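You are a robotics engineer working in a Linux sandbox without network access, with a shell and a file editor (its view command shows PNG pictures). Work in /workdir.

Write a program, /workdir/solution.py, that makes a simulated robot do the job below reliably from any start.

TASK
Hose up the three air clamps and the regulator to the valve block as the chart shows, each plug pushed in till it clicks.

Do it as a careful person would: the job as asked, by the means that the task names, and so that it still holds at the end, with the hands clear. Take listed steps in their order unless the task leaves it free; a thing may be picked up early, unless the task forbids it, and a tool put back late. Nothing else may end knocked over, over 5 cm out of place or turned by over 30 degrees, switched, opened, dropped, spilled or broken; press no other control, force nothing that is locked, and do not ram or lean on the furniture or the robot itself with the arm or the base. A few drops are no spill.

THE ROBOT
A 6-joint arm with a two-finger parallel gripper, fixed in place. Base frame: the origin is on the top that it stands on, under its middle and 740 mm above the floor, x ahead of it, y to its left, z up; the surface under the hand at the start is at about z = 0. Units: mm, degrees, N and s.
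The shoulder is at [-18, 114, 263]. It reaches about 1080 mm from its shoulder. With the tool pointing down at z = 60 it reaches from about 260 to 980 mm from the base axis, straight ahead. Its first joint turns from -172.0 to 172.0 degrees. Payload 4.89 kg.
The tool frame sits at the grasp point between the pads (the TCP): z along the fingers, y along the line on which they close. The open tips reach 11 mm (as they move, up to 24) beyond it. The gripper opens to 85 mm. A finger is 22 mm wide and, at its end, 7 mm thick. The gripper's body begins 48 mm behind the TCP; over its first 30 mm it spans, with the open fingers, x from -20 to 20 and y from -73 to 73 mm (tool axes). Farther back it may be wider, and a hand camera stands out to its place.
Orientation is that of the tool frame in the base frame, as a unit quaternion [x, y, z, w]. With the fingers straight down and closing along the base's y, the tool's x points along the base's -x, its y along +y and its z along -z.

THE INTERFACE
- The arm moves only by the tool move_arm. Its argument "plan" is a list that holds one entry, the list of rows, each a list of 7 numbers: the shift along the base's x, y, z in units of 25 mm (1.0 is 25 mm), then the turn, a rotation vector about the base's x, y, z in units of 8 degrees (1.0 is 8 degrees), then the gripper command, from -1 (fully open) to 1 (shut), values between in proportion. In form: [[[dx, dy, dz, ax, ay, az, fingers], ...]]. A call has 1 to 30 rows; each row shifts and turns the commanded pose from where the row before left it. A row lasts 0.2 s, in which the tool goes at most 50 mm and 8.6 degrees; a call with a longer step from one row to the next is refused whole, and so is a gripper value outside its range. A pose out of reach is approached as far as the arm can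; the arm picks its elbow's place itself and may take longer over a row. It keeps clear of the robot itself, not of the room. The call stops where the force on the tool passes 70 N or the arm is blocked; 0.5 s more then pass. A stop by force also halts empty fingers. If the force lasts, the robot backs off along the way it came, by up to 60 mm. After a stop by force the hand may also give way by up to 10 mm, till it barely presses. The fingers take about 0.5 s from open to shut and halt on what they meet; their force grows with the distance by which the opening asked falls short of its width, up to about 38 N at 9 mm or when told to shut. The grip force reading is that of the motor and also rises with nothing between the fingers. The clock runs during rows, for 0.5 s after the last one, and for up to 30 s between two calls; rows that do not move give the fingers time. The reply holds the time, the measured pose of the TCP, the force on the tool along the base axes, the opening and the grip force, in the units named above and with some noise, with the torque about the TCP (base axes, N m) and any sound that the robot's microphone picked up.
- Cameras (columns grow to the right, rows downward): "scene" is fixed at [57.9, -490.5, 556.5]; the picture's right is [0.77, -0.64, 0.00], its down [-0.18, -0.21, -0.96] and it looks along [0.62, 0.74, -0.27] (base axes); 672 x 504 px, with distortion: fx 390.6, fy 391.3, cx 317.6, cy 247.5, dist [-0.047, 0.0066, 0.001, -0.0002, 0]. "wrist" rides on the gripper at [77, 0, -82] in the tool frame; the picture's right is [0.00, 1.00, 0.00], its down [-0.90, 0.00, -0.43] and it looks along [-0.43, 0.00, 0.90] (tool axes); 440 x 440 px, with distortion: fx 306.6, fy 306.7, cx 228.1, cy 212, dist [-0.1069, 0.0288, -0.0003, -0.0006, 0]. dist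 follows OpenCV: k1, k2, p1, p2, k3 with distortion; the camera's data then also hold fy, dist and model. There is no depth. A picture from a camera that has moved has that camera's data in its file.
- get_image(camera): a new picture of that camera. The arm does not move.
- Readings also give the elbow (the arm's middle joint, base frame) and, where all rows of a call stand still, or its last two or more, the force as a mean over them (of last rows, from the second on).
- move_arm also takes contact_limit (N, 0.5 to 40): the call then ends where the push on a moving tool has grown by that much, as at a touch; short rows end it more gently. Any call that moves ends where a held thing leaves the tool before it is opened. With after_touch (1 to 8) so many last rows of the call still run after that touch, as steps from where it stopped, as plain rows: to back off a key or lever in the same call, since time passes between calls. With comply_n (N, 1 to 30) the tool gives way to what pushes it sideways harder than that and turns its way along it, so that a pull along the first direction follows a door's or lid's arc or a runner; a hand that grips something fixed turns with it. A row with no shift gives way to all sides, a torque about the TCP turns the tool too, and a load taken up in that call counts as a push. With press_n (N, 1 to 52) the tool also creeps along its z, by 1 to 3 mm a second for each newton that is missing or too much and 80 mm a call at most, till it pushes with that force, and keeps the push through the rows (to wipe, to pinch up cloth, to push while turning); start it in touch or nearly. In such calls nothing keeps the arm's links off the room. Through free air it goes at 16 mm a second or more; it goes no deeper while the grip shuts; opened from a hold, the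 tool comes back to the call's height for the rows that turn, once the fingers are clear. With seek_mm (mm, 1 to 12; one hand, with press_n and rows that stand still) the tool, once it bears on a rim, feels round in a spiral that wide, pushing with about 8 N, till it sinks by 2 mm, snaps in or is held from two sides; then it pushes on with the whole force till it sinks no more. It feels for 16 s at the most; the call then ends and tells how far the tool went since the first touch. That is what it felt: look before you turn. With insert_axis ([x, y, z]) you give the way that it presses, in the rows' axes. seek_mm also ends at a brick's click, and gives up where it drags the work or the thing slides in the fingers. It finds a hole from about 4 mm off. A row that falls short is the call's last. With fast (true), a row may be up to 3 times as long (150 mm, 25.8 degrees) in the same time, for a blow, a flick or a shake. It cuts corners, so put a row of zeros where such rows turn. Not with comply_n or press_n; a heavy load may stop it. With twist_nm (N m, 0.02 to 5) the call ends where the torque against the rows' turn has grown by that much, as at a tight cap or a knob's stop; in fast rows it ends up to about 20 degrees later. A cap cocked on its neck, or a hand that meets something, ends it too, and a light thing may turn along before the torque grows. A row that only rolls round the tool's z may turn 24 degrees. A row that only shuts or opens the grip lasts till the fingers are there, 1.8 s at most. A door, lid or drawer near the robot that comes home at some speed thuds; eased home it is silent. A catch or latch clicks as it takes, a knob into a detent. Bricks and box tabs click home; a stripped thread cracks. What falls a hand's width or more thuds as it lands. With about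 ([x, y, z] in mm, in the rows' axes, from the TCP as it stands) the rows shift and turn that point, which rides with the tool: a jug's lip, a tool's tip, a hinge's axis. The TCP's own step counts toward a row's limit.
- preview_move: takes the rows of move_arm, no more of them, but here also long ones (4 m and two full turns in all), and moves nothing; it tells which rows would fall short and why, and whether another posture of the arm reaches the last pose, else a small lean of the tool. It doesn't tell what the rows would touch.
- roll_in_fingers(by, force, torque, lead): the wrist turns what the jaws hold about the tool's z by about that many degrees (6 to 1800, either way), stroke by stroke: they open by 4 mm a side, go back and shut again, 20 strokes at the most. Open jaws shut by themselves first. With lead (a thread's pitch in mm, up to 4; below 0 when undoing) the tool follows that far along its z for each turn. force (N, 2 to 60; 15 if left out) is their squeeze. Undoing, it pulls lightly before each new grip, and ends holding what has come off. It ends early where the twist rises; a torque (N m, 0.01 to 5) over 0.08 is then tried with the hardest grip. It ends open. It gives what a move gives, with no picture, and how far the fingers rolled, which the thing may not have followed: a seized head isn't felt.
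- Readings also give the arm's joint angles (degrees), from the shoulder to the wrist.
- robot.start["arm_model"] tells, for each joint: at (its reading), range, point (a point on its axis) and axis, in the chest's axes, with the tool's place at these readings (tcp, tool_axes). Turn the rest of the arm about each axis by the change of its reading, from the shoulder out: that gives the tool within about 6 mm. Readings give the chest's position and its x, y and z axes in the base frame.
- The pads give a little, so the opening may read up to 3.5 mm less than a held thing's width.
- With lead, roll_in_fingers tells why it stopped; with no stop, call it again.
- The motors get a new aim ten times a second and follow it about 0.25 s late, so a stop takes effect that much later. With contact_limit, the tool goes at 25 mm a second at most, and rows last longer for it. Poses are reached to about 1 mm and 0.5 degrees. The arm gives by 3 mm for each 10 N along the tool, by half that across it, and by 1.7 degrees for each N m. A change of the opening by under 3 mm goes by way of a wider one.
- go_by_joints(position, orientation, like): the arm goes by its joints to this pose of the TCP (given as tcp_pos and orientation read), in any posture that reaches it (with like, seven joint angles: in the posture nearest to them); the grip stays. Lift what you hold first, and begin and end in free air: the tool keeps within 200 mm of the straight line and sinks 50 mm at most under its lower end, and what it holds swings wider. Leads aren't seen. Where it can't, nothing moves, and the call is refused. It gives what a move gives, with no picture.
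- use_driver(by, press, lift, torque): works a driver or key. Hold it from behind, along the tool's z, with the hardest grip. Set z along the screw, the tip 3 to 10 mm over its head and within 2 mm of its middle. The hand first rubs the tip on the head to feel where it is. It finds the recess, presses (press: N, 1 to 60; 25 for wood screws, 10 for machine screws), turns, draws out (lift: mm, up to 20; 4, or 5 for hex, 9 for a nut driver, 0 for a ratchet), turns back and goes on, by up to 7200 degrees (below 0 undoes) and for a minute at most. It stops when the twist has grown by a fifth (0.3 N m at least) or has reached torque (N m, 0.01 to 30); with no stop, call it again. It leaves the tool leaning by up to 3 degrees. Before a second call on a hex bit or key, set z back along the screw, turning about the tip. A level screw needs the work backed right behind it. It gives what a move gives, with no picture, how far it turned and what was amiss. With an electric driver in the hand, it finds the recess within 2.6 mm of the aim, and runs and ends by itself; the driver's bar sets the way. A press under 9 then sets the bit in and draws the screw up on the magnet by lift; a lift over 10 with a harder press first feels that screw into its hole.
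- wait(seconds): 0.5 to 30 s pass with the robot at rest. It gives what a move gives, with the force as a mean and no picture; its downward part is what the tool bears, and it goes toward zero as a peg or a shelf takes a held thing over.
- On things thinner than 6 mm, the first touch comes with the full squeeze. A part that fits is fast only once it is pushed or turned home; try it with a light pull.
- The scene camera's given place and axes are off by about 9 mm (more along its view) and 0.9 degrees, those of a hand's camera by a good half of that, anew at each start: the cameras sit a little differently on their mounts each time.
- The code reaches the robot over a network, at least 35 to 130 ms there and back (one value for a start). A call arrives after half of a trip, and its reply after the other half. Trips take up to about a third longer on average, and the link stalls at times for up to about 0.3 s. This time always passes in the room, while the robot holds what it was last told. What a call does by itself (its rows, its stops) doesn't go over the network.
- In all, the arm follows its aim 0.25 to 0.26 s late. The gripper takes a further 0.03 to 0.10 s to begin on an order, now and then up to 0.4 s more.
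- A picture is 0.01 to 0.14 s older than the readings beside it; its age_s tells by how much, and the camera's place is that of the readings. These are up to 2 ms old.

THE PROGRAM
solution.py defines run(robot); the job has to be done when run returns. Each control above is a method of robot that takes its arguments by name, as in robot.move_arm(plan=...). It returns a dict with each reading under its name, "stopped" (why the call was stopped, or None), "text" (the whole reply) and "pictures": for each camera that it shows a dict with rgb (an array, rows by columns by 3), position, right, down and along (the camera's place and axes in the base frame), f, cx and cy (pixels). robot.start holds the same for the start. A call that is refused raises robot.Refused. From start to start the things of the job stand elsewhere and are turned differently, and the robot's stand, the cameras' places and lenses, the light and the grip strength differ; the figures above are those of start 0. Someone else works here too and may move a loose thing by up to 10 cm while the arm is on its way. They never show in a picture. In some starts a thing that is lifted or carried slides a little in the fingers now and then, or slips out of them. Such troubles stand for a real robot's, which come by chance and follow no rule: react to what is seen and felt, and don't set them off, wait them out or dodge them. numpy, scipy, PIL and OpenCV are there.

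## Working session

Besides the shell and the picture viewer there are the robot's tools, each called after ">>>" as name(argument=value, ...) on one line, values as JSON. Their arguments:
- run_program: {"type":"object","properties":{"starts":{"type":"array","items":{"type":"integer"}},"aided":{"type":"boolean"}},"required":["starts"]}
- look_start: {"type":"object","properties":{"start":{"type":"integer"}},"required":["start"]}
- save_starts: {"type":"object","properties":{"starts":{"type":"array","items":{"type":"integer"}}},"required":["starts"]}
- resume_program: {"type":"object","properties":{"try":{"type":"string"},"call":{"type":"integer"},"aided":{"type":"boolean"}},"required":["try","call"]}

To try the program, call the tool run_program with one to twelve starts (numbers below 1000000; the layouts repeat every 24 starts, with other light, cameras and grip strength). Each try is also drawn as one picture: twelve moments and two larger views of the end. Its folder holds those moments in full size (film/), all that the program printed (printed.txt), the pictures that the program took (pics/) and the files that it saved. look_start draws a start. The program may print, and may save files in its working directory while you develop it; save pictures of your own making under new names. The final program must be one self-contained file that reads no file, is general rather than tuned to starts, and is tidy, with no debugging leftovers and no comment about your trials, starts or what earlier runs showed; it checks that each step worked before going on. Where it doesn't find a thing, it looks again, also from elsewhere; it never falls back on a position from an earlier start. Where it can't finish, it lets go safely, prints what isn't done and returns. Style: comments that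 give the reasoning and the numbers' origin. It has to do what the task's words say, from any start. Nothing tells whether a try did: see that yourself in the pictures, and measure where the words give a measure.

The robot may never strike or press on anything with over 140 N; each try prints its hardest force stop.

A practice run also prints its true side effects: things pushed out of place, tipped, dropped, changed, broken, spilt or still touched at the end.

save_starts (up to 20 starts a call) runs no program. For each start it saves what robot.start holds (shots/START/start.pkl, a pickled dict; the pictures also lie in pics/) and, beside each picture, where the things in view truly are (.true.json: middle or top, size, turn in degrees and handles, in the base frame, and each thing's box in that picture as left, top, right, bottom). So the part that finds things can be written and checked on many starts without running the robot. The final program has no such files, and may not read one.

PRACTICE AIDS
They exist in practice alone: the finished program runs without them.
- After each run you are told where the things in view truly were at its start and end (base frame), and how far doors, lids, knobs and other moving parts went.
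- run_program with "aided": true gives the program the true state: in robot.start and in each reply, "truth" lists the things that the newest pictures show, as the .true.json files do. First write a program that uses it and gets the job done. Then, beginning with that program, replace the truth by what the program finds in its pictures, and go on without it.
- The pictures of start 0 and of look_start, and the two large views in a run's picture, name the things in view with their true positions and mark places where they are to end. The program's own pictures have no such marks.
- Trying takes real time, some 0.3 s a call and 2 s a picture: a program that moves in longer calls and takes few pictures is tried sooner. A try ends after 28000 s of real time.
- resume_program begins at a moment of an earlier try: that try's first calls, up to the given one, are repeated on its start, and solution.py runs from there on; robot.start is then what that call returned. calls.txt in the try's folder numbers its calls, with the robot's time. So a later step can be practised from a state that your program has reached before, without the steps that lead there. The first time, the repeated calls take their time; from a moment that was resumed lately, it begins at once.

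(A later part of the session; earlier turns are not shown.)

```bash
cd /workdir/dev && cat p_see.py p_grasp.py
```

```text
from p_setup import *  #DEV


def read_diagram(view, rail):
    """Pairs of port indices that the chart's diagram joins, or None.

    The diagram has the ports in the rail's order and gives each hose a level run of its own,
    so the runs' ends, counted from the left, are the ports.
    """
    # The chart leans back by 25 degrees from an edge 200 mm behind the ports and 180 mm up.
    us, slope = np.arange(-190, 420), np.arange(330, 40, -1)[:, None]
    sheet = rail.at(us, 200 + slope * np.sin(np.radians(25)), 180 + slope * np.cos(np.radians(25)))
    ends = []
    for colour, tint in view.tints.items():
        # Lines that cross cut gaps of up to 10 mm into a run; the legend's swatches are 25 mm long.
        inked = cv2.morphologyEx((view.sample(tint, sheet) > 0.45).astype(np.uint8), cv2.MORPH_CLOSE, np.ones((1, 17)))
        runs = cv2.morphologyEx(cv2.dilate(inked, np.ones((3, 1))), cv2.MORPH_OPEN, np.ones((1, 61)))
        for left, top, width, height, _ in cv2.connectedComponentsWithStats(runs)[2][1:]:
            if height < 16 and left > 0:
                ends += [(left, top, colour), (left + width, top, colour)]
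    ends.sort()
    if [colour for _, _, colour in ends] != list(PORT_COLOUR):
        return None
    pairs = [(i, j) for j in range(len(ends)) for i in range(j) if ends[i][1:] == ends[j][1:]]
    return sorted(pairs) if len(pairs) == 7 else None


def read_chart(arm, rail):
    for u, n, z, lean in [(110, -180, 470, 90), (110, -230, 480, 85), (60, -140, 440, 92), (150, -200, 400, 100)]:
        pose = camera_pose(rail.at(u, n, z), rail.yaw, lean)
        if arm.reaches(pose):
            arm.go(pose, opening=85, rest=1)
            pairs = read_diagram(arm.look(), rail)
            if pairs:
                return pairs
    raise GiveUp("the chart could not be read")


# A plug, measured along its axis from the middle of its hexagonal body (mm).
HEX_HALF_LENGTH, HEX_HALF_WIDTH, STEM_TIP, TUBE_START = 14.0, 8.5, 29.0, -21.0
AXIS_HEIGHT = 7.4  # of a plug that lies on a flat
TUBE_LENGTH = 422.0


def flat(degrees):
    """Unit vectors on the bench (u, n) for headings counted from n towards -u, as yaw counts."""
    return np.stack([-np.sin(np.radians(degrees)), np.cos(np.radians(degrees))], -1)


def patch(along, across):
    return np.array([(a, b) for a in along for b in across], float)


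def spread_out(places, angles, points):
    """Points given as (along, across) for things at these places and headings."""
    ahead, right = flat(np.asarray(angles))[..., None, :], flat(np.asarray(angles) - 90)[..., None, :]
    return np.asarray(places)[..., None, :] + points[:, :1] * ahead + points[:, 1:] * right


class Plug:
    def __init__(self, colour, place, angle, score=1.0):
        self.colour, self.place, self.angle, self.score = colour, np.array(place, float), wrap(angle), score

    def at(self, along, across=0.0):
        return self.place + along * flat(self.angle) + across * flat(self.angle - 90)

    def __repr__(self):  #DEV
        return f"{self.colour[0]}({self.place[0]:.0f},{self.place[1]:.0f},{self.angle:.0f}|{self.score:.2f})"  #DEV


class Bench:
    """Pictures laid flat at one height, one cell a millimetre, in (u, n).

    Of three pictures from different places the middle value is kept. That shows what lies at this
    height and drops the hoses that hang above it, since they shift from picture to picture.
    """

    BODY = patch(np.linspace(-12, 12, 9), np.linspace(-6.5, 6.5, 5))
    ENDS = patch((-18, -17, 17, 18), np.linspace(-7, 7, 5))
    FLANKS = patch(np.linspace(-10, 10, 5), (-11.5, 11.5))
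    TUBE = patch(np.linspace(-36, -24, 5), (-1, 1))
    STEM = patch(np.linspace(21, 33, 5), (-1, 1))

    def __init__(self, rail, views, height=AXIS_HEIGHT):
        self.view, self.rail = views[0], rail  #DEV
        rim = rail.local(views[0].on_plane([(0, 0), (439, 0), (0, 439), (439, 439)], rail.at(0, 0, height)))[:, :2]
        self.corner = np.maximum(rim.min(0), (-480, -520)).round()
        far = np.maximum(np.minimum(rim.max(0), (700, 40)), self.corner + 50)
        grid = rail.at(np.arange(self.corner[0], far[0]), np.arange(self.corner[1], far[1])[:, None], height)
        layers = []
        for view in views:
            tint = {colour: view.sample(tint, grid) for colour, tint in view.tints.items()}
            # The rail's base plate is blue too. Its lip stands 10 mm out and is far darker than a hose.
            bright = view.sample(view.rgb.max(2).astype(np.float32), grid)
            tint["blue"][(rail.local(grid)[..., 1] > -14) & (bright < 1.15 * np.median(view.rgb.max(2)))] = 0
            layers.append([tint[colour] for colour in COLOURS])
        self.tint = dict(zip(COLOURS, np.median(layers, 0)))
        self.any = np.max(list(self.tint.values()), 0)
        self.first = np.max(layers[0], 0)  # everything in the first picture, at whatever height
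        self.lying = np.max(layers, 1).min(0)
        # The open fingers fill the lower corners, give or take the camera's seat.
        clear = np.ones(views[0].rgb.shape[:2], np.float32)
        clear[235:, :160] = clear[235:, 300:] = clear[390:] = 0
        self.seen = views[0].sample(clear, grid)

    def read(self, layer, points):
        cells = (np.asarray(points) - self.corner).astype(np.float32)
        values = cv2.remap(layer, cells.reshape(-1, cells.shape[-2], 2), None, cv2.INTER_LINEAR)
        return values.reshape(cells.shape[:-1])

    def plug_scores(self, colour, places, angles):
        """How like a plug the picture is there: a filled body, cut off at both ends by bare metal,
        with tube behind it and none ahead. Where another hose hides the body it counts half."""
        own = self.tint[colour]

        def mean(layer, points):
            return self.read(layer, spread_out(places, angles, points)).mean(-1)

        return (0.5 * mean(own, self.BODY) + 0.5 * mean(self.any, self.BODY) - 0.5 * mean(own, self.ENDS)
                - 0.15 * mean(own, self.FLANKS) + 0.2 * (mean(own, self.TUBE) - mean(own, self.STEM) - 1))

    def refine(self, plug, steps=(2, 1, 0.5, 0.25)):
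        offsets = np.array([(u, n, a) for u in (-1, 0, 1) for n in (-1, 0, 1) for a in (-3, 0, 3)], float)
        state = np.r_[plug.place, plug.angle]
        for step in np.repeat(steps, 3):
            trials = state + step * offsets
            scores = self.plug_scores(plug.colour, trials[:, :2], trials[:, 2])
            state = trials[scores.argmax()]
        return Plug(plug.colour, state[:2], state[2], scores.max())

    def plugs(self, colour):
        """The plugs of this colour that lie on the bench."""
        thick = cv2.blur(self.tint[colour], (13, 13))[::3, ::3] > 0.62
        places = np.argwhere(thick)[:, ::-1] * 3 + self.corner
        places = places[places[:, 1] < -18]
        if not len(places):
            return []
        angles = np.arange(0, 360, 12.0)
        scores = np.array([self.plug_scores(colour, places, np.full(len(places), angle)) for angle in angles])
        found, best = [], scores.max(0)
        while best.max() > 0.4:
            k = best.argmax()
            plug = self.refine(Plug(colour, places[k], angles[scores[:, k].argmax()]))
            best[np.linalg.norm(places - places[k], axis=1) < 12] = 0
            if plug.score > 0.66 and all(np.linalg.norm(plug.place - other.place) > 14 for other in found):
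                found.append(plug)
        return found

    def follow(self, colour, start, angle):
        """Ways from a tube's end to a little past its middle: for each 5 mm step of a beam search,
        the places, headings, costs and parents.

        Bare bench costs much, a stretch hidden by another hose or a finger little. The hoses keep
        their U, so a bend is dear in a leg and cheap in the middle. Its cost has a cap, since a
        loop that stands on edge looks like a hairpin.
        """
        own = cv2.blur(self.tint[colour], (3, 3))
        gain = 2 * own + (1 - own) * np.maximum(1.6 * self.any, 1.2 * (1 - self.seen))
        turns = np.array([-75, -45, -26, -15, -8, -3, 0, 3, 8, 15, 26, 45, 75.0])
        places = spread_out(start, angle, patch([0], (-4, -2, 0, 2, 4)))
        angles, costs, steps = np.full(5, float(angle)), np.zeros(5), []
        for length in np.arange(5, TUBE_LENGTH / 2 + 50, 5):
            bend = (turns / 16) ** 2 if length < TUBE_LENGTH / 2 - 45 else (turns / 40) ** 2
            new_angles = angles[:, None] + turns
            new_places = places[:, None] + 5 * flat(new_angles)
            new_costs = (costs[:, None] + np.minimum(bend, 2 + abs(turns) / 20) + 2 - self.read(gain, new_places)).ravel()
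            new_angles, new_places = new_angles.ravel(), new_places.reshape(-1, 2)
            order = np.argsort(new_costs)[:3000]
            cells = np.c_[new_places[order] // 2.5, new_angles[order] % 360 // 12] @ [1e7, 1e3, 1]
            keep = order[np.sort(np.unique(cells, return_index=True)[1])][:600]
            places, angles, costs = new_places[keep], new_angles[keep], new_costs[keep]
            steps.append((places, angles, costs, keep // len(turns)))
        return steps


def join(one, other):
    """Cost and course of the best tube of the right length made of two followed halves."""
    middle = int(TUBE_LENGTH / 10)
    near = range(middle - 9, len(other))
    # With the root of its cost as a further coordinate, the nearest state is the cheapest to join.
    states = np.vstack([np.c_[other[k][0] / 3, -3 * flat(other[k][1]),
                              np.sqrt(other[k][2] + ((5 * (middle + k + 2) - TUBE_LENGTH) / 14) ** 2)] for k in near])
    origins = [(k, i) for k in near for i in range(len(other[k][0]))]
    places, angles, costs, _ = one[middle]
    gaps, partners = cKDTree(states).query(np.c_[places / 3, 3 * flat(angles), 0 * costs])
    best = np.argmin(costs + gaps ** 2)

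    def way_back(steps, last, index):
        way = []
        for points, _, _, parents in steps[last::-1]:
            way.append(points[index])
            index = parents[index]
        return way

    course = way_back(one, middle, best)[::-1] + way_back(other, *origins[partners[best]])
    return costs[best] + gaps[best] ** 2, np.array(course)


def cheapest_pairing(costs, left):
    """Total cost and pairs of the best pairing. An end may stay single (its mate is out of sight)
    at about the cost of a tube that is badly hidden."""
    if not left:
        return 0.0, []
    first, rest = left[0], left[1:]
    total, pairs = cheapest_pairing(costs, rest)
    options = [(total + 20, pairs)]
    for mate in rest:
        total, pairs = cheapest_pairing(costs, [k for k in rest if k != mate])
        options.append((total + costs[first, mate], pairs + [(first, mate)]))
    return min(options)
from p_see import *  #DEV

# The edge of the shut fingertips that is lowest when the hand leans (tool frame), and their size.
FINGER_CORNER = np.array([-11.0, 0.0, 23.7])
FINGER_WIDTH, FINGER_THICKNESS = 22.0, 7.0
HOVER, SKIM = 70.0, 20.0  # heights of that edge: over the hanging hoses (54), over lying plugs (17)


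def gripper_hull(opening):
    """Points all over the fingers, their linkage, the body and the camera (tool frame)."""
    points = []
    for back in np.arange(0, 140, 6.0):
        # Outline from the data sheet and the hand camera's view of the fingers.
        stations = [0, 20, 38, 50, 72, 95, 110, 140]
        outer = np.interp(back, stations, np.r_[opening / 2 + np.array([7, 9, 18, 32]), 55 + opening / 5, 66, 45, 40])
        half = np.interp(back, stations, [11, 11, 12, 14, 18, 20, 38, 38])
        for y in np.linspace(opening / 2 * (back < 50), outer, int(outer / 7) + 1):
            points += [(x, side * y, FINGER_CORNER[2] - back) for x in (-half, 0, half) for side in (-1, 1)]
    return np.vstack([points, CAMERA_AT + np.array(list(product((-15, 15), (-20, 0, 20), (-15, 15))))])


def room(rail, plugged, pose, opening):
    """Least distance (mm) from the gripper to the rail and to the plugs that are in it."""
    u, n, z = rail.local(pose[0] + pose[1].apply(gripper_hull(opening))).T
    # Front and top of the base plate, the blocks, the valves and the clamps, from their pictures.
    gaps = [np.maximum(front - n, z - top).min() for front, top in [(-10, 8), (0, 90), (5, 130), (20, 220)]]
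    for port in plugged:
        # The first 10 mm of tube behind the ferrule hardly give either.
        gaps.append(np.hypot(np.hypot(u - PORT_U[port], z - PORT_HEIGHT), np.minimum(n + 38, 0)).min() - HEX_HALF_WIDTH)
    return min(gaps)


class Grasp:
    """A way to take a plug. The fingers' lowest edge comes down at `place`, the hand heads along
    `angle`; it passes the hanging hoses `entry` beside that place, and shut if that is not zero."""

    def __init__(self, rail, plug, place, angle, lean, roll, opening, on_body):
        self.rail, self.plug, self.place, self.angle, self.lean, self.roll = rail, plug, place, angle, lean, roll
        self.opening, self.on_body, self.entry, self.cost = opening, on_body, np.zeros(2), 0.0
        self.height = 0.0  # of that edge over the bench when the fingers shut

    def pose(self, height, offset=0.0, place=None, angle=None):
        place, angle = self.place if place is None else place, self.angle if angle is None else angle
        turn = Rotation.from_rotvec(self.roll * heading(self.rail.yaw + angle), degrees=True) * hand(self.rail.yaw + angle, self.lean)
        lower_finger = (self.opening / 2 + FINGER_THICKNESS) * np.sin(np.radians(abs(self.roll)))
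        return self.rail.at(*(place + offset), height + lower_finger) - turn.apply(FINGER_CORNER), turn

    def __repr__(self):  #DEV
        return f"[{'body' if self.on_body else 'thin'} a{(self.place-self.plug.place)@flat(self.plug.angle):.0f} l{self.lean} y{self.angle-self.plug.angle:.0f} r{self.roll} o{self.opening:.0f} e{self.entry.round()} c{self.cost:.1f}]"  #DEV


def grip_offset(lean):
    """Where the fingers' lowest edge goes along a plug, so that their front edge stays 4 mm behind
    the body's front and cannot meet the port before the plug clicks."""
    return HEX_HALF_LENGTH - 4 - FINGER_WIDTH * np.cos(np.radians(lean))


def handles(bench, plug):
    """Places where the fingers fit round the plug or its tube: (cost, place, heading, lean, opening,
    whether on the body). A grip on the stem or the tube only serves to lay the plug elsewhere."""
    lying = cv2.blur(bench.lying, (3, 3))
    options = [(abs(lean - 45) / 12 + (skew / 12) ** 2, grip_offset(max(lean, 25)), skew, lean, True)
               for lean in (45, 35, 25, 10, 0, -15) for skew in (0, -10, 10, -20, 20, -30, 30)]
    options += [(9, HEX_HALF_LENGTH + 2, 0, 0, False)]
    options += [(8 - along / 40, along, 0, lean, False) for along in (-42, -55, -70, -90, -110, -130, -150) for lean in (10, 40)]
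    for cost, along, skew, lean, on_body in options:
        centre, angle, half = plug.place, plug.angle + skew, 4.0
        if on_body:
            half = HEX_HALF_WIDTH * np.cos(np.radians(skew)) + HEX_HALF_LENGTH * abs(np.sin(np.radians(skew)))
        elif along < 0:
            # The tube may curve away from the plug's axis.
            trials = [(plug.at(along, side), plug.angle + turn) for side in np.linspace(-1, 1, 21) * along / 6 for turn in (0, -8, 8, -16, 16)]
            fits = bench.read(bench.tint[plug.colour], spread_out(*zip(*trials), patch(range(-8, 21, 4), (-3, 0, 3)))).mean(1)
            if fits.max() < 0.6:
                continue
            (centre, angle), along = trials[np.argmax(fits - [np.linalg.norm(p - plug.at(along)) / 80 for p, _ in trials])], 0
        # What a finger covers within 10 mm of the bench, and how much of that is free on each side.
        slope = np.tan(np.radians(max(lean, 1)))
        strip = np.linspace(along - 10 * slope - 1, along + min(FINGER_WIDTH * np.cos(np.radians(lean)), 10 / slope) + 1, 9)
        across = np.arange(half + 2.5, half + 15, 0.5)
        free = []
        for side in (-1, 1):
            taken = bench.read(lying, spread_out(centre, angle, patch(strip, side * across))).reshape(len(strip), -1).max(0) > 0.45
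            free.append((across[taken.argmax()] if taken.any() else across[-1]) - FINGER_THICKNESS - 1)
        if min(free) >= half + 1:
            place = centre + along * flat(angle) + (free[1] - free[0]) / 2 * flat(angle - 90)
            yield cost + (half + 6.5 - min(free)) / 3, place, angle, lean, sum(free), on_body


def depth_under(span, places):
    """How far (mm) places on the bench lie inside the V in which a hose hangs between two ports.
    Seen from above, its legs turn inwards 55 mm from the face and meet at 205 mm."""
    left, right = PORT_U[list(span)]
    u, n = np.moveaxis(np.asarray(places, float), -1, 0)
    return (right - left) / 2 * np.minimum((n + 205) / 150, 1) - abs(u - (left + right) / 2)


def hanging(bench, eye, outward):
    """A test of how much hanging hose is in the way of fingertips that come straight down at given
    places. With `outward` (1 or -1) they are also to pass on that side of any hose near by."""
    aloft = cv2.blur(bench.first * (1 - cv2.dilate(bench.lying, np.ones((5, 5)))), (3, 3))
    if outward:
        aloft = cv2.dilate(aloft, np.ones((1, 46)), anchor=(0 if outward > 0 else 45, 0))

    def test(places, grasp, half_width):
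        tips = patch(np.linspace(-4, FINGER_WIDTH * np.cos(np.radians(grasp.lean)) + 5, 9), np.linspace(-half_width, half_width, 13))
        tips = spread_out(places, np.full(len(places), grasp.angle), tips)
        # Things at the ports' height appear spread out from the point under the camera.
        return bench.read(aloft, eye[:2] + (tips - eye[:2]) * (eye[2] - AXIS_HEIGHT) / (eye[2] - PORT_HEIGHT)).max(-1)

    return test


def plan_grasp(arm, rail, plugged, views, plug, leans, spoilt, keep_out, outward):
    """The best grasp of the plug, or None. `leans` are those with which its port can be reached,
    `spoilt` earlier grasps that came to nothing, `keep_out` the spans that it must not be lifted
    from, since its hose would then hook round theirs."""
    bench, eye = Bench(rail, views), rail.local(views[0].at)
    grasps = []
    for (cost, place, angle, lean, opening, on_body), roll in product(list(handles(bench, plug)), (0, -6, -12)):
        grasp = Grasp(rail, plug, place, angle, lean, roll, opening, on_body)
        grasp.final = on_body and not roll and lean in leans
        grasp.cost = cost + 4 * (not grasp.final) - roll / 3 + sum(
            3 for other in spoilt if np.linalg.norm(other.place - place) < 8 and abs(other.angle - angle) < 8)
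        if (on_body or not roll) and all(depth_under(span, place) < (35 if on_body else -10) for span in keep_out):
            grasps.append(grasp)
    entries = patch(range(-40, 21, 4), range(-56, 57, 4))
    entries = entries[np.argsort(np.linalg.norm(entries, axis=1))]
    near = any(depth_under(span, plug.place) > -30 for span in keep_out)
    in_the_way, best = hanging(bench, eye, outward * near), None
    for grasp in sorted(grasps, key=lambda g: g.cost):
        if best and grasp.cost >= best.cost:
            break
        if room(rail, plugged, grasp.pose(1), grasp.opening) < 1 or not arm.reaches(grasp.pose(0), grasp.pose(HOVER), bent=15):
            continue

        def clear(offset, opening):
            return all(room(rail, plugged, grasp.pose(height, offset), opening) > 1 for height in range(10, 71, 10))

        if in_the_way(grasp.place[None], grasp, grasp.opening / 2 + 8)[0] < 0.4 and clear(0, grasp.opening):
            return grasp
        offsets = spread_out(np.zeros(2), grasp.angle, entries[1:])
        offsets = offsets[in_the_way(grasp.place + offsets, grasp, 9) < 0.4]
        for offset in offsets[:60]:
            if clear(offset, 0) and room(rail, plugged, grasp.pose(SKIM), grasp.opening) > 0:
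                grasp.entry, grasp.cost = offset, grasp.cost + 1 + np.linalg.norm(offset) / 20
                best = grasp if best is None or grasp.cost < best.cost else best
                break
    return best
```

```bash
cd /workdir/dev && cat p_job.py; cat ev.py; cat ../solution.py
```

```text
from p_grasp import *  #DEV
import pickle  #DEV
LOG = {'ev': []}  #DEV
def note(*a):  #DEV
    LOG['ev'].append(a)  #DEV
def save():  #DEV
    for e in LOG['ev']:  #DEV
        for v in (e[1] if isinstance(e[1], list) else [e[1]]): v.__dict__.pop('tints', None)  #DEV
    pickle.dump(LOG, open('log.pkl', 'wb'))  #DEV

CARRY = 68.0  # the fingers' lowest edge on the way to a port: the held plug clears those at 59
PULL_LIMIT = 7.0  # N; a plug comes out of its port at about 9


class Survey:
    """The bench from high up: the loose plugs and how their tubes run."""

    def __init__(self, rail, views):
        self.rail, self.views = rail, views
        self.bench, self.flat = Bench(rail, views[:1]), Bench(rail, views)
        self.plugs = {}
        for colour in COLOURS:
            self.plugs[colour] = self.flat.plugs(colour)

    def tube_costs(self, colour, ports=()):
        """For each two ends (the loose plugs, then the ports) the cost of a tube between them."""
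        plugs, view, rail = self.plugs[colour], self.views[0], self.rail
        ends = [(plug.at(TUBE_START), plug.angle + 180) for plug in plugs]
        for port in ports:
            seen_at = view.on_plane(view.project(rail.at(PORT_U[port], -37, PORT_HEIGHT)), rail.at(0, 0, AXIS_HEIGHT))
            ends.append((rail.local(seen_at)[0, :2], 180))
        ways = [self.bench.follow(colour, *end) for end in ends]
        costs = np.zeros((len(ends), len(ends)))
        for i, j in combinations(range(len(ends)), 2):
            # A loose hose springs back to its U, so its ends are seldom far apart.
            apart = np.linalg.norm(ends[i][0] - ends[j][0])
            costs[i, j] = costs[j, i] = join(ways[i], ways[j])[0] + apart / (40 if j >= len(plugs) else 25)
        return costs

    def hoses(self, colour):
        """The loose hoses whose two plugs are in sight, each with its left plug first."""
        plugs = self.plugs[colour]
        hoses = [[plugs[i], plugs[j]] for i, j in cheapest_pairing(self.tube_costs(colour), list(range(len(plugs))))[1]]
        return [sorted(hose, key=lambda plug: plug.place @ (flat(hose[0].angle - 90) + flat(hose[1].angle - 90))) for hose in hoses]

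    def mate(self, port):
        """The loose plug at the other end of the hose that is in this port, or None."""
        plugs, costs = self.plugs[PORT_COLOUR[port]], self.tube_costs(PORT_COLOUR[port], [port])
        others = range(len(plugs))
        totals = [costs[-1, k] + cheapest_pairing(costs, [i for i in others if i != k])[0] for k in others]
        print('  mate', *[(p, round(t), round(c)) for p, t, c in zip(plugs, totals, costs[-1]) if t < min(totals) + 40])  #DEV
        return plugs[np.argmin(totals)] if plugs and costs[-1, np.argmin(totals)] < 60 else None

    def empty_ports(self):
        """The ports that are in sight and hold no plug."""
        level, empty = Bench(self.rail, self.views, PORT_HEIGHT), set()
        for port, u in enumerate(PORT_U):
            body = spread_out((u, -17), 0, patch(np.linspace(-6, 6, 5), (-5, 0, 5)))
            if sum(view.sees(self.rail.at(*body.T, PORT_HEIGHT), 5).all() for view in self.views) == len(self.views):
                if level.read(level.tint[PORT_COLOUR[port]], body).mean() < 0.6:
                    empty.add(port)
        return empty


class Job:
    def __init__(self, robot):
        self.arm = Arm(robot)
        self.rail = calibrate(self.arm, locate_rail(self.arm))
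        self.spans = read_chart(self.arm, self.rail)
        self.plugged = set()
        self.floor = 1.0  # the bench's height as the fingers feel it, in the rail's frame
        self.spoilt = []
        LOG.update(rail=self.rail, mount=self.arm.mount)  #DEV

    def corner(self):
        """Where the fingers' lowest edge is: (u, n, height over the bench)."""
        place, turn = self.arm.pose()
        return self.rail.local(place + turn.apply(FINGER_CORNER)) - self.floor * UP

    def rise(self, height=130):
        """Straight up from among the hoses, and back from the ports."""
        _, n, z = self.corner()
        if z < height:
            self.arm.shift((height - z) * UP - np.clip(n + 45, 0, 15) * self.rail.n, step=25)

    def done(self):
        return [span for span in self.spans if set(span) <= self.plugged]

    # Looking

    def survey(self, u):
        """Look the bench over round `u`, and strike off the plugs that have come out."""
        self.rise()
        views = [look_down(self.arm, self.rail, u + aside, n) for aside, n in [(-80, -215), (80, -215), (0, -165)]][::-1]
        survey = Survey(self.rail, views)
        lost = self.plugged & survey.empty_ports()
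        if lost: print('  LOST', lost)  #DEV
        self.plugged -= lost
        note('top', views, set(self.plugged), survey.plugs)  #DEV
        return survey

    def inspect(self, plug, behind=5):
        """Three near views of a plug and its place in them, or None if it is not there any more."""
        rail, angle = self.rail, np.clip(plug.angle, -35, 35)
        ahead, right = heading(rail.yaw + angle), heading(rail.yaw + angle - 90)
        for lean, roll in product((45, 35, 25, 10, 0), (0, -10, -20, 10, 20)):
            # With the camera 200 mm over the plug, the open fingers stay above the hanging hoses.
            eye = rail.at(*plug.at(-behind), 215)
            poses = [turned(camera_pose(eye + shift, rail.yaw + angle, lean), eye * [1, 1, 0], roll * ahead)
                     for shift in (0, -35 * right - 22 * ahead, 35 * right - 22 * ahead)]
            if self.arm.reaches(*poses, bent=15) and all(room(rail, (), pose, 85) > 5 for pose in poses):
                break
        else:
            return None
        views = []
        for pose in poses[::-1]:
            self.arm.go(pose, opening=85, rest=2)
            views.insert(0, self.arm.look())
        near = [found for found in Bench(rail, views).plugs(plug.colour) if np.linalg.norm(found.place - plug.place) < 14]
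        note('hover', views, plug, near, set(self.plugged))  #DEV
        return (views, max(near, key=lambda found: found.score)) if near else None

    def find_grasp(self, plug, port, to_plug_in=True):
        """Look closely at a plug that is meant for this port and plan how to take it."""
        keep_out = [(a, b) for a, b in self.done() if not a < port < b]
        outward = np.sign(port - np.mean(keep_out)) if keep_out else 0
        leans = [lean for lean in (45, 35, 25) if self.port_roll(port, lean) is not None] if to_plug_in else []
        buried = any(depth_under(span, plug.place) > 35 for span in keep_out)
        for behind in (70, 110) if buried else (5, 70):
            seen = self.inspect(plug, behind)
            grasp = seen and plan_grasp(self.arm, self.rail, self.plugged, *seen, leans, self.spoilt, keep_out, outward)
            if not grasp: print('  no grasp', plug, seen and seen[1])  #DEV
            if grasp or not seen:
                return grasp
        return None

    # Taking and laying down

    def height_of(self, grasp):
        return (self.arm.pose()[0] - grasp.pose(self.floor)[0])[2]

    def holding(self, grasp):
        return self.arm.reply["opening"] > (13 if grasp.on_body else 3.5)

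    def pick(self, grasp):
        """Carry out a grasp and raise the plug over the lying ones. False if it came up empty."""
        arm, parting = self.arm, grasp.entry.any()

        def pose(height, offset=0.0):
            return grasp.pose(self.floor + height, offset)

        arm.go(pose(HOVER + 10, grasp.entry), opening=0 if parting else grasp.opening, rest=3)
        down = arm.go(pose(SKIM, grasp.entry), step=5, contact_limit=12)
        if down and parting:
            down = arm.go(pose(SKIM), step=5, contact_limit=PULL_LIMIT)
            arm.fingers(grasp.opening * down)
        if down and arm.go(pose(6), step=3, contact_limit=12):
            arm.go(pose(-4), step=1, contact_limit=4)
            if abs(self.height_of(grasp)) < 2 and not grasp.roll:
                self.floor += self.height_of(grasp) / 2
                arm.shift(0.8 * UP, rest=1)
            else:
                # Hoses that lean on the fingers can feel like the bench.
                arm.go(pose(0.8), step=1.5, contact_limit=12)
        grasp.height = self.height_of(grasp)
        f = arm.force()  #DEV
        low = down and grasp.height < 11
        if low:
            arm.fingers(0, 4)
        width = arm.reply["opening"]
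        # The body is 17 mm across its corners and 15 across its flats; stem and tube are 8.
        held = low and (13.5 < width < 20 if grasp.on_body else 3.5 < width < 13)
        grasp.final = grasp.final and grasp.height < 3 and width < 18.2
        print(f"{arm.reply['clock']:.0f} pick", grasp.plug, grasp, f"h{grasp.height:.1f} f{np.linalg.norm(f):.0f} w{width}", '' if held else 'MISS', '' if grasp.final else 'move')  #DEV
        if not held:
            note('miss', arm.look())  #DEV
            if low:
                arm.fingers(grasp.opening)
            self.spoilt.append(grasp)
            arm.go(pose(max(SKIM, grasp.height), grasp.entry * (not down)), pose(max(SKIM, grasp.height), grasp.entry),
                   pose(CARRY, grasp.entry), step=12)
            return False
        arm.go(pose(SKIM), step=10)
        return self.holding(grasp)

    def lift(self, grasp):
        """Take the held plug up the way the fingers came, and out from under the plugged ones."""
        way_out = grasp.entry
        if any(abs(PORT_U[port] - grasp.plug.at(20)[0]) < 35 for port in self.plugged):
            way_out = way_out - [0, max(0, grasp.plug.at(STEM_TIP)[1] + way_out[1] + 42)]
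        return self.arm.go(*(grasp.pose(self.floor + height, way_out) for height in (SKIM + 4, CARRY)), step=12)

    def lay_down(self, grasp, survey, port, tether=None, outward=0, partner=None):
        """Lay the held plug where there is room and from where it can go to its port unhooked."""
        rail, plug = self.rail, grasp.plug
        places = plug.place + patch(range(-150, 151, 8), range(-100, 101, 8))
        places = places[(places[:, 1] < -45) & (places[:, 1] > -215) & (places[:, 0] > -260)]
        angles = np.full(len(places), plug.angle / 3)
        costs = np.linalg.norm(places - plug.place, axis=1) / 100 + np.maximum(places[:, 0] - 390, 0) / 15
        if tether is None:
            costs += np.maximum(places[:, 1] + 80, 0) / 30
        else:
            # The plugged leg runs straight back for 235 mm; the free one swings round its end.
            leg = places - (PORT_U[tether], -235)
            angles = np.degrees(np.arctan2(-leg[:, 0], leg[:, 1]))
            costs += abs(np.linalg.norm(leg, axis=1) - 215) / 8 + abs(leg[:, 0] - 165 * np.sign(port - tether)) / 25
        if partner is not None:
            # Keep to its own side of its hose's other plug, or the hose twists.
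            inner_port, other = partner
            costs += np.maximum(45 - outward * (places[:, 0] - other.place[0]), 0) / 10
            if inner_port is not None:
                costs += np.maximum(170 - outward * (places[:, 0] - PORT_U[inner_port]), 0) / 8
        for a, b in self.done():
            if not a < port < b or depth_under((a, b), grasp.place) < 0:
                costs += np.maximum(depth_under((a, b), places) + 30, 0) / 5
            else:
                costs += np.maximum(20 - depth_under((a, b), places), 0) / 5
        around = spread_out(places, angles, patch(range(-45, 36, 5), range(-30, 31, 5)))
        costs += 20 * survey.bench.read(survey.flat.any, around).mean(1)
        offset = np.array([[(grasp.place - plug.place) @ flat(plug.angle - side) for side in (0, 90)]])
        for k in np.argsort(costs)[:80]:
            spot, angle = spread_out(places[k], angles[k], offset)[0], grasp.angle + angles[k] - plug.angle
            low, high = (grasp.pose(self.floor + height, place=spot, angle=angle) for height in (1.5, CARRY))
            if self.arm.reaches(low, high, bent=15) and room(rail, self.plugged, low, 24) > 3:
                print('  lay', places[k].round(), round(angles[k]), round(costs[k], 1))  #DEV
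                self.arm.go((low[0] + self.corner()[2] * UP, low[1]), step=5, contact_limit=PULL_LIMIT)
                break
        self.let_go()

    def let_go(self):
        """Set down what is held right where it is, and leave upwards."""
        place, turn = self.arm.aim
        self.arm.go((place - (self.corner()[2] - 1.5) * UP, turn), step=4, contact_limit=8)
        self.arm.fingers(self.arm.reply["opening"] + 9)
        self.arm.shift((CARRY - self.corner()[2]) * UP, step=15)

    # Plugging in

    def port_pose(self, port, lean, roll, gap, lift=0.0):
        """Pose that holds a plug level with the port, its tip `gap` from the face."""
        rail, u = self.rail, PORT_U[port]
        turn = hand(rail.yaw, lean)
        axis = self.floor + PORT_HEIGHT + lift
        corner = rail.at(u, -gap - STEM_TIP + grip_offset(lean), axis - AXIS_HEIGHT + 0.8)
        return turned((corner - turn.apply(FINGER_CORNER), turn), rail.at(u, 0, axis), roll * rail.n)

    def port_roll(self, port, lean):
        """The least roll about the plug with which the arm gets to the port, or None."""
        for roll in (0, -5, -10, -15, -20, -25, -30, 10, 20):
            poses = [self.port_pose(port, lean, roll, gap, lift) for gap, lift in [(8, 0), (-15, 0), (12, 25)]]
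            if self.arm.reaches(*poses[:2]) and self.arm.reaches(poses[2], bent=18) and room(self.rail, self.plugged - {port}, poses[1], 24) > -1:
                return roll
        return None

    def push(self, *poses, **options):
        """Press along the port's axis. True if the plug clicked."""
        heard = len(self.arm.sounds)
        self.arm.go(*poses, insert_axis=[float(x) for x in self.rail.n], **options)
        self.arm.relax(self.rail.n)
        return any("snap" in sound for sound in self.arm.sounds[heard:])

    def press_home(self, port):
        """For a stem that is in its port but has not clicked: rock it in, then with a new grip further back."""
        arm, rail = self.arm, self.rail
        for regrip in (0, 6):
            if regrip:
                arm.fingers(24)
                arm.shift(-regrip * rail.n, step=3, rest=1)
                arm.fingers(0, 4)
            here = arm.aim
            rocking = [turned(here, rail.port(port), 2.5 * way) for way in (UP, rail.u, -UP, -rail.u)]
            if self.push(*rocking, here, step=2, rest=8, press_n=30):
                return True
        return False

    def insert(self, grasp, port):
        """Carry the held plug to the port and push it home. False if it did not click."""
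        arm, rail = self.arm, self.rail
        roll = self.port_roll(port, grasp.lean)
        above, before = (self.port_pose(port, grasp.lean, roll, gap, lift) for gap, lift in [(12, 25), (8, 0)])
        if not (self.lift(grasp) and arm.go(above, step=5, contact_limit=PULL_LIMIT) and arm.go(before, step=8, rest=2)):
            print('  carry stopped', arm.reply['stopped'], self.corner().round()); note('stuck', arm.look())  #DEV
            return False
        view, expected = arm.look(), np.array([PORT_U[port], -8 - STEM_TIP])
        seen = Bench(rail, [view], PORT_HEIGHT).refine(Plug(PORT_COLOUR[port], expected, 0))
        miss = seen.place - expected
        note('hand', view, port, seen)  #DEV
        msg = f"  {PORT_NAME[port]} r{roll} seen {miss.round(1)} {seen.angle:.0f} s{seen.score:.2f} f{np.linalg.norm(arm.force()):.1f}"  #DEV
        if seen.score < 0.5 or abs(seen.angle) > 15 or not self.holding(grasp):
            print(msg, 'BAD')  #DEV
            return False
        place, turn = turned(arm.aim, rail.at(*seen.place, PORT_HEIGHT), -seen.angle * UP)
        touching = place - miss[0] * rail.u + (8 - miss[1]) * rail.n + (grasp.height - 0.8) * UP
        for width in (5, 9):
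            arm.go((touching - 4 * rail.n, turn), step=5, rest=1)
            clicked = self.push(rest=29, press_n=20, seek_mm=width)
            depth = (arm.pose()[0] - touching) @ rail.n
            msg += f" | {(rail.local(arm.pose()[0]) - rail.local(touching)).round(1)} {clicked}"  #DEV
            if not clicked and depth > 5:
                clicked = self.press_home(port)
                msg += f" home {clicked}"  #DEV
            if clicked or not self.holding(grasp):
                break
            note('stuck', arm.look())  #DEV
            arm.shift(-(depth + 6) * rail.n, step=5)
            if depth > 5:
                break
        print(msg)  #DEV
        if clicked:
            arm.fingers(25)
            arm.shift(28 * UP - 10 * rail.n, step=12)
            self.plugged.add(port)
        return clicked

    # The whole job

    def bring(self, plug, port, survey, to_plug_in=True, **where):
        """Take a plug to its port or, if it cannot be gripped well enough for that, to a better place."""
        grasp = self.find_grasp(plug, port, to_plug_in)
        if not grasp:
            return False
        if self.pick(grasp):
            if grasp.final and not self.insert(grasp, port):
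                self.spoilt.append(grasp)
                if self.holding(grasp):
                    self.arm.go((self.arm.aim[0] + (CARRY - self.corner()[2]) * UP - 25 * self.rail.n, self.arm.aim[1]), step=10)
                    self.lay_down(grasp, survey, port, **where)
            elif not grasp.final:
                self.lay_down(grasp, survey, port, **where)
        return True

    def first_end(self, span, port, outer_first, attempt):
        """Work towards getting one end of a loose hose into this port."""
        other, middle = sum(span) - port, PORT_U[list(span)].mean()
        outward = np.sign(other - port)
        survey = self.survey(middle + (0, -60, 60)[attempt % 3] + 60 * outward * (not outer_first))
        hoses = survey.hoses(PORT_COLOUR[port])
        if not hoses:
            print('  no hose', survey.plugs)  #DEV
            return
        plug, mate = min(hoses, key=lambda hose: abs(np.mean([p.place[0] for p in hose]) - middle))[::int(outward)]
        aside = dict(outward=outward, partner=(None if outer_first else port, plug))
        # A free end less than 150 mm aside would be drawn in under the plugs that are already in.
        crowded = outward * (mate.place[0] - PORT_U[port]) < 150 or any(depth_under(s, mate.place) > 0 for s in self.done())
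        if not outer_first and crowded and attempt < 3 and self.bring(mate, other, survey, False, **aside):
            return
        if not self.bring(plug, port, survey, outward=-outward, partner=(None, mate)):
            self.bring(mate, other, survey, False, **aside)

    def second_end(self, span, attempt):
        tether, port = span if span[0] in self.plugged else span[::-1]
        survey = self.survey(PORT_U[tether] + np.sign(port - tether) * (90, 30, 150)[attempt % 3])
        plug = tether in self.plugged and survey.mate(tether)
        if plug:
            self.bring(plug, port, survey, tether=tether)

    def connect(self, span, first, outer_first, ends=2):
        for attempt in range(9):
            missing = set(span) - self.plugged
            if len(missing) <= 2 - ends:
                return
            if len(missing) == 2:
                self.first_end(span, first, outer_first, attempt)
            else:
                self.second_end(span, attempt)
            save()  #DEV
        raise GiveUp(f"stuck at {span}")

    def run(self):
        def overlaps(span):
            return sum(a < span[1] and span[0] < b for a, b in self.spans)

        core = sorted(sorted(self.spans, key=overlaps)[-2:])
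        centre = PORT_U[np.ravel(core)].mean()
        firsts = core[0][0], core[1][1]
        for span, port in zip(core, firsts):
            self.connect(span, port, True, ends=1)
        survey = self.survey(centre)
        mates = [survey.mate(port) for port in firsts]
        if all(mates) and abs(mates[1].place[0] - PORT_U[core[0][1]]) < abs(mates[0].place[0] - PORT_U[core[1][0]]):
            core, firsts = core[::-1], firsts[::-1]
        for span, port in zip(core, firsts):
            self.connect(span, port, True)
        for span in sorted(set(self.spans) - set(core), key=lambda span: abs(PORT_U[list(span)].mean() - centre)):
            self.connect(span, min(span, key=lambda port: abs(PORT_U[port] - centre)), False)


def run(robot):
    job = Job(robot)
    try:
        job.run()
    except GiveUp as reason:
        print('GAVE UP', reason)
    for u in (250, 0):
        job.survey(u)
    print('RESULT', len(job.plugged), job.arm.reply['clock'], [s for s in job.arm.sounds if s != 'snap'])
    save()  #DEV
from data import *
from p_job import *
def events(run):
    return pickle.load(open(glob.glob(f'/workdir/runs/{run}*/log.pkl')[0],'rb'))
if __name__=='__main__':
    ims=[]; A=sys.argv[1:]
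    while A:
        run,kinds,lo,hi=A[:4]; A=A[4:]
        l=events(run); kinds=kinds.split(','); n=len(l['ev']); lo=int(lo); hi=int(hi)
        if lo<0: lo+=n; hi+=n
        for i,e in enumerate(l['ev']):
            if lo<=i<hi and (e[0] in kinds or kinds==['all']):
                v=e[1][0] if isinstance(e[1],list) else e[1]
                im=v.rgb.copy(); im=np.clip(im*(100/np.median(im))**0.7,0,255).astype(np.uint8)
                if e[0]=='top': im=cv2.resize(im[20:330,65:375],(380,380),interpolation=cv2.INTER_CUBIC)
                else: im=cv2.resize(im,(380,380),interpolation=cv2.INTER_AREA)
                cv2.putText(im,f'{run[-2:]}:{i} {e[0]}',(5,372),0,0.55,(255,255,255),1); ims.append(im)
        print(run,' '.join(f"{i}{e[0][:2]}" for i,e in enumerate(l['ev']) if lo<=i<hi))
    grid(ims[:20],min(5,len(ims)) if len(ims)>8 or len(ims)==5 else min(4,len(ims)),'/workdir/dev/m1.png')
import sys, io, traceback, contextlib; sys.path.insert(0,'/workdir/dev')
import p_job
def run(robot):
    with open('out.txt','w',buffering=1) as f, contextlib.redirect_stdout(f):
        try: p_job.run(robot)
        except Exception: traceback.print_exc(file=f); p_job.save()
    print(open('out.txt').read().splitlines()[-1])
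```

```bash
cd /workdir && ls runs | tail -8; for s in 29 30 33 34; do echo == $s; cut -c1-170 runs/016_start$s/out.txt | head -70; done
```

```text
014_start29
014_start30
015_start29
015_start30
016_start29
016_start30
016_start33
016_start34
== 29
cal [209.8  442.68  -2.17 179.95] [-2.06 -0.47 -4.97  0.22 -0.64 -0.27] 0.08
46 pick b(68,-56,4|0.99) [body a-6 l45 y0 r0 o30 e[0. 0.] c0.0] h1.7 f1 w17.3  
  1A r0 seen [ 1.5 -0.8] -2 s0.89 f0.6 | [ 0.8 18.4  0.4] True
90 pick y(246,-96,-17|1.00) [body a-6 l45 y0 r0 o30 e[0. 0.] c0.0] h0.3 f1 w17.2  
  ORANGE OPEN r0 seen [1.8 2. ] 2 s0.97 f0.5 | [ 0.7 17.8  0.8] True
  mate (b(119,-28,-16|0.98), 26, 6)
  mate (y(209,-57,34|0.99), 24, 7)
  mate (b(119,-29,-16|0.98), 27, 5)
142 pick b(118,-30,-16|0.99) [body a-6 l45 y0 r0 o30 e[0. 0.] c0.0] h1.1 f1 w17.3  
  ORANGE CLOSE r0 seen [2.  2.2] -2 s0.96 f0.4 | [ 1.  17.9  0.2] True
  mate (y(209,-56,34|0.99), 17, 9)
192 pick y(209,-57,35|1.00) [body a-6 l45 y0 r0 o30 e[0. 0.] c0.0] h1.5 f1 w17.3  
  1B r0 seen [ 0.5 -1. ] 1 s0.97 f0.6 | [-0.1 15.7  0.1] True
  no hose {'red': [], 'blue': [b(362,-77,-16|0.97)], 'yellow': [y(460,-95,2|0.99), y(412,-97,4|0.98), y(50,-134,-16|0.98)]}
  no hose {'red': [], 'blue': [b(362,-77,-16|0.98)], 'yellow': [y(460,-95,2|0.99), y(412,-97,2|0.99), y(4,-122,-15|0.98), y(50,-134,-14|0.98)]}
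  no hose {'red': [], 'blue': [b(362,-77,-16|0.98)], 'yellow': [y(460,-95,2|0.98), y(413,-97,2|0.99)]}
  no hose {'red': [], 'blue': [b(362,-77,-16|0.98)], 'yellow': [y(460,-95,3|0.98), y(412,-97,4|0.99), y(50,-134,-15|0.97)]}
  no hose {'red': [], 'blue': [b(362,-77,-15|0.98)], 'yellow': [y(413,-97,2|0.99), y(460,-95,3|0.98), y(50,-134,-15|0.98), y(5,-122,-14|0.98)]}
  no hose {'red': [], 'blue': [b(362,-77,-16|0.98)], 'yellow': [y(413,-97,2|0.99), y(460,-95,1|0.99)]}
  no hose {'red': [], 'blue': [b(362,-77,-16|0.98)], 'yellow': [y(460,-95,2|0.98), y(413,-97,2|0.99), y(50,-134,-15|0.97)]}
  no hose {'red': [], 'blue': [b(362,-77,-15|0.98)], 'yellow': [y(413,-97,2|0.99), y(460,-95,3|0.99), y(4,-122,-14|0.98), y(50,-134,-15|0.98)]}
  no hose {'red': [], 'blue': [b(362,-77,-16|0.98)], 'yellow': [y(460,-95,3|0.98), y(413,-97,2|0.99)]}
GAVE UP stuck at (8, 12)
RESULT 4 287.2 []
== 30
cal [ 442.05 -110.07   -0.8    89.98] [ 0.12  4.21  0.57 -0.12 -0.42  0.22] 0.07
51 pick b(99,-83,14|1.00) [body a-6 l45 y0 r0 o30 e[0. 0.] c0.0] h0.8 f1 w17.8  
  1A r0 seen [0. 0.] 2 s0.91 f0.8 | [-0.3 17.1  0.7] True
98 pick y(243,-134,-46|1.00) [body a-6 l45 y0 r0 o30 e[0. 0.] c0.0] h0.3 f1 w17.1  
  ORANGE OPEN r0 seen [1.5 3. ] -1 s0.98 f0.3 | [ 1.7 19.4  1.2] True
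  mate (b(172,-29,4|0.89), 38, 16)
  mate (y(196,-26,-24|0.95), 36, 12)
  mate (y(195,-27,-25|0.96), 35, 10)
  no grasp y(195,-27,-25|0.96) y(195,-28,-25|0.99)
  no grasp y(195,-27,-25|0.96) y(197,-26,-24|0.96)
  mate (y(195,-26,-25|0.96), 48, 11)
  no grasp y(195,-26,-25|0.96) y(195,-28,-25|0.99)
  no grasp y(195,-26,-25|0.96) y(196,-26,-24|0.96)
  mate (y(196,-26,-24|0.95), 37, 12)
  no grasp y(196,-26,-24|0.95) y(195,-28,-25|0.99)
  no grasp y(196,-26,-24|0.95) y(196,-26,-24|0.96)
  mate (y(195,-27,-24|0.96), 36, 12)
  no grasp y(195,-27,-24|0.96) y(196,-28,-22|0.99)
  no grasp y(195,-27,-24|0.96) y(197,-26,-24|0.96)
  mate (y(194,-26,-25|0.96), 48, 11)
  no grasp y(194,-26,-25|0.96) y(195,-28,-25|0.99)
  no grasp y(194,-26,-25|0.96) y(197,-26,-24|0.96)
  mate (y(196,-27,-24|0.95), 37, 12)
  no grasp y(196,-27,-24|0.95) y(195,-28,-23|0.99)
  no grasp y(196,-27,-24|0.95) y(196,-26,-23|0.96)
  mate (y(195,-26,-24|0.96), 35, 11)
  no grasp y(195,-26,-24|0.96) y(195,-28,-25|0.99)
  no grasp y(195,-26,-24|0.96) y(196,-26,-23|0.96)
  mate (y(195,-26,-25|0.96), 47, 11)
  no grasp y(195,-26,-25|0.96) y(195,-28,-25|0.99)
  no grasp y(195,-26,-25|0.96) y(197,-26,-24|0.96)
  mate (y(196,-26,-23|0.95), 51, 12)
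  no grasp y(196,-26,-23|0.95) y(195,-29,-22|1.00)
  no grasp y(196,-26,-23|0.95) y(196,-26,-24|0.96)
GAVE UP stuck at (5, 11)
RESULT 2 335.6 []
== 33
cal [158.87 392.67  -1.46 179.98] [ 4.41 -1.   12.16  0.67 -0.52  0.07] 0.05
47 pick b(91,-102,-8|1.00) [body a-6 l45 y0 r0 o30 e[0. 0.] c0.0] h0.7 f1 w17.4  
STOP None True [183.  428.   67.5] [192. 428.  68.] [40.3, 29.7, 0.0, 118.4, 111.6, 62.3, 32.3]
  1A r0 seen [-0.5 -0.8] 2 s0.93 f0.2 | [-0.8  5.1 -0.2] False home True
111 pick y(228,-82,0|1.00) [body a-6 l45 y0 r0 o30 e[0. 0.] c0.0] h1.0 f1 w17.2  
STOP None True [183.  713.2  68.4] [192. 713.  69.] [57.6, 54.8, 0.0, 69.5, 96.4, 53.5, 48.1]
  ORANGE OPEN r0 seen [0.5 2. ] 0 s0.97 f0.5 | [0.1 7.5 0. ] False home True
  mate (b(152,-58,-36|0.98), 40, 7)
  mate (y(433,-54,-5|0.98), 47, 18) (y(187,-70,42|0.99), 24, 7)
  mate (b(152,-58,-35|0.98), 46, 7)
187 pick b(152,-59,-37|1.00) [body a-6 l45 y0 r0 o30 e[0. 0.] c0.0] h1.2 f1 w17.3  
  ORANGE CLOSE r0 seen [ 1.  -2.8] -2 s0.95 f0.5 | [ 0.7 16.1  0.9] True
  mate (y(433,-54,-5|0.98), 41, 19) (y(187,-70,42|0.99), 19, 9)
240 pick y(188,-70,40|1.00) [body a-6 l45 y0 r0 o30 e[0. 0.] c0.0] h1.1 f0 w17.5  
  1B r0 seen [0.2 1. ] 3 s0.94 f0.8 | [-1.   3.7 -0.7] False | [-0.3 17.7  0.9] True
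303 pick b(314,-128,-20|1.00) [body a-6 l45 y0 r0 o30 e[0. 0.] c0.0] h0.9 f1 w16.9  
  3A r0 seen [3.  3.8] -2 s0.95 f0.3 | [ 2.7 18.6  0.4] True
  mate (b(354,-128,-56|0.98), 9, 9)
352 pick b(352,-128,-56|1.00) [body a-6 l45 y0 r0 o30 e[0. 0.] c0.0] h-0.1 f1 w16.5  
STOP None True [183.6 777.   67.4] [192. 777.  68.] [60.1, 62.8, 0.0, 53.4, 90.2, 52.8, 51.5]
  WHITE CLOSE r0 seen [-0.5  1. ] 0 s0.97 f0.6 | [-1.6  6.8 -0.4] False home True
  no hose {'red': [], 'blue': [], 'yellow': [y(433,-54,-5|0.98)]}
  no hose {'red': [], 'blue': [], 'yellow': [y(433,-54,-5|0.98)]}
436 pick y(387,-50,-7|0.98) [body a-6 l45 y0 r0 o30 e[ 7. -9.] c1.6] h1.0 f2 w17.6  
  3B r0 seen [-0.5  0. ] 0 s0.95 f0.4 | [-1.1  5.  -0.3] False | [-1.1 17.4  0.7] True
  mate (y(-8,-64,9|0.82), 1798, 1798)
  mate (y(-10,-64,14|0.98), 1741, 1721)
  mate (y(377,-85,-46|0.71), 14, 14)
520 pick y(374,-86,-50|0.97) [body a-6 l45 y0 r0 o30 e[ 3. -3.] c1.2] h0.6 f2 w16.9  
STOP None True [184.  813.1  67.9] [192. 813.  68.] [61.3, 68.6, 0.0, 41.5, 84.9, 52.4, 52.3]
  WHITE OPEN r0 seen [-0.5  2. ] 0 s0.96 f0.3 | [-1.   7.  -1.2] False home True
591 pick y(-10,-65,14|1.00) [body a-6 l45 y0 r0 o30 e[0. 0.] c0.0] h0.9 f2 w17.1  
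  2B r0 seen [-2.5 -1. ] 0 s0.98 f0.4 | [-3.  17.   0.9] True
  mate (y(-22,-81,50|0.98), 7, 7)
640 pick y(-20,-82,49|1.00) [body a-6 l45 y0 r0 o30 e[0. 0.] c0.0] h1.1 f1 w17.3  
  GREEN OPEN r0 seen [-1.   0.2] 2 s0.95 f0.4 | [-1.8  5.  -0.5] False | [-1.2 17.7  0.6] True
706 pick b(-111,-109,-27|1.00) [body a-6 l45 y0 r0 o30 e[0. 0.] c0.0] h0.7 f0 w17.3  
STOP None True [183.  500.1  67.5] [192. 500.  68.] [46.2, 35.4, 0.0, 107.7, 108.6, 59.3, 36.8]
  2A r0 seen [1. 2.] 0 s0.94 f0.3 | [-0.3  5.9 -0.9] False home True
  mate
  mate
  mate
  mate
  mate
  mate
  mate
  mate
GAVE UP stuck at (1, 6)
RESULT 11 829.2 []
== 34
cal [442.13 -60.53  -0.53  90.01] [ 4.62  1.85  2.16 -0.21  0.11 -0.74] 0.08
49 pick b(88,-68,-2|1.00) [body a-6 l45 y0 r0 o28 e[0. 0.] c0.5] h0.7 f1 w17.1  
  1A r0 seen [0. 0.] 0 s0.97 f0.2 | [-0.4 19.9  0.9] True
94 pick y(212,-80,-38|1.00) [body a-6 l45 y0 r0 o30 e[0. 0.] c0.0] h-0.1 f2 w17.5  
  ORANGE OPEN r0 seen [-1.2  0. ] 1 s0.95 f0.7 | [-1.5 19.   0.7] True
  mate (b(169,-31,8|0.94), 57, 13)
  mate (y(191,-28,-20|0.97), 39, 15)
  mate (y(192,-28,-22|0.98), 37, 13)
  no grasp y(192,-28,-22|0.98) y(192,-29,-22|1.00)
  no grasp y(192,-28,-22|0.98) y(192,-28,-20|0.99)
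  mate (y(191,-28,-22|0.98), 38, 14)
  no grasp y(191,-28,-22|0.98) y(192,-29,-22|1.00)
  no grasp y(191,-28,-22|0.98) y(192,-28,-20|0.99)
  mate (y(191,-28,-20|0.97), 39, 15)
  no grasp y(191,-28,-20|0.97) y(192,-29,-22|1.00)
  no grasp y(191,-28,-20|0.97) y(192,-28,-20|0.99)
  mate (y(192,-28,-22|0.98), 38, 14)
  no grasp y(192,-28,-22|0.98) y(192,-29,-22|1.00)
  no grasp y(192,-28,-22|0.98) y(192,-28,-20|0.99)
  mate (y(191,-28,-22|0.97), 38, 14)
  no grasp y(191,-28,-22|0.97) y(192,-30,-23|1.00)
  no grasp y(191,-28,-22|0.97) y(192,-28,-20|0.99)
  mate (y(191,-28,-20|0.96), 41, 16)
  no grasp y(191,-28,-20|0.96) y(192,-30,-23|1.00)
  no grasp y(191,-28,-20|0.96) y(192,-28,-20|0.99)
  mate (y(191,-28,-20|0.97), 39, 15)
  no grasp y(191,-28,-20|0.97) y(192,-30,-23|1.00)
  no grasp y(191,-28,-20|0.97) y(192,-28,-20|0.99)
  mate (y(191,-28,-22|0.98), 39, 14)
  no grasp y(191,-28,-22|0.98) y(192,-29,-22|1.00)
  no grasp y(191,-28,-22|0.98) y(192,-28,-20|0.99)
  mate (y(191,-28,-20|0.96), 38, 14)
  no grasp y(191,-28,-20|0.96) y(192,-29,-22|1.00)
  no grasp y(191,-28,-20|0.96) y(192,-28,-20|0.98)
GAVE UP stuck at (5, 11)
RESULT 2 324.3 []
```

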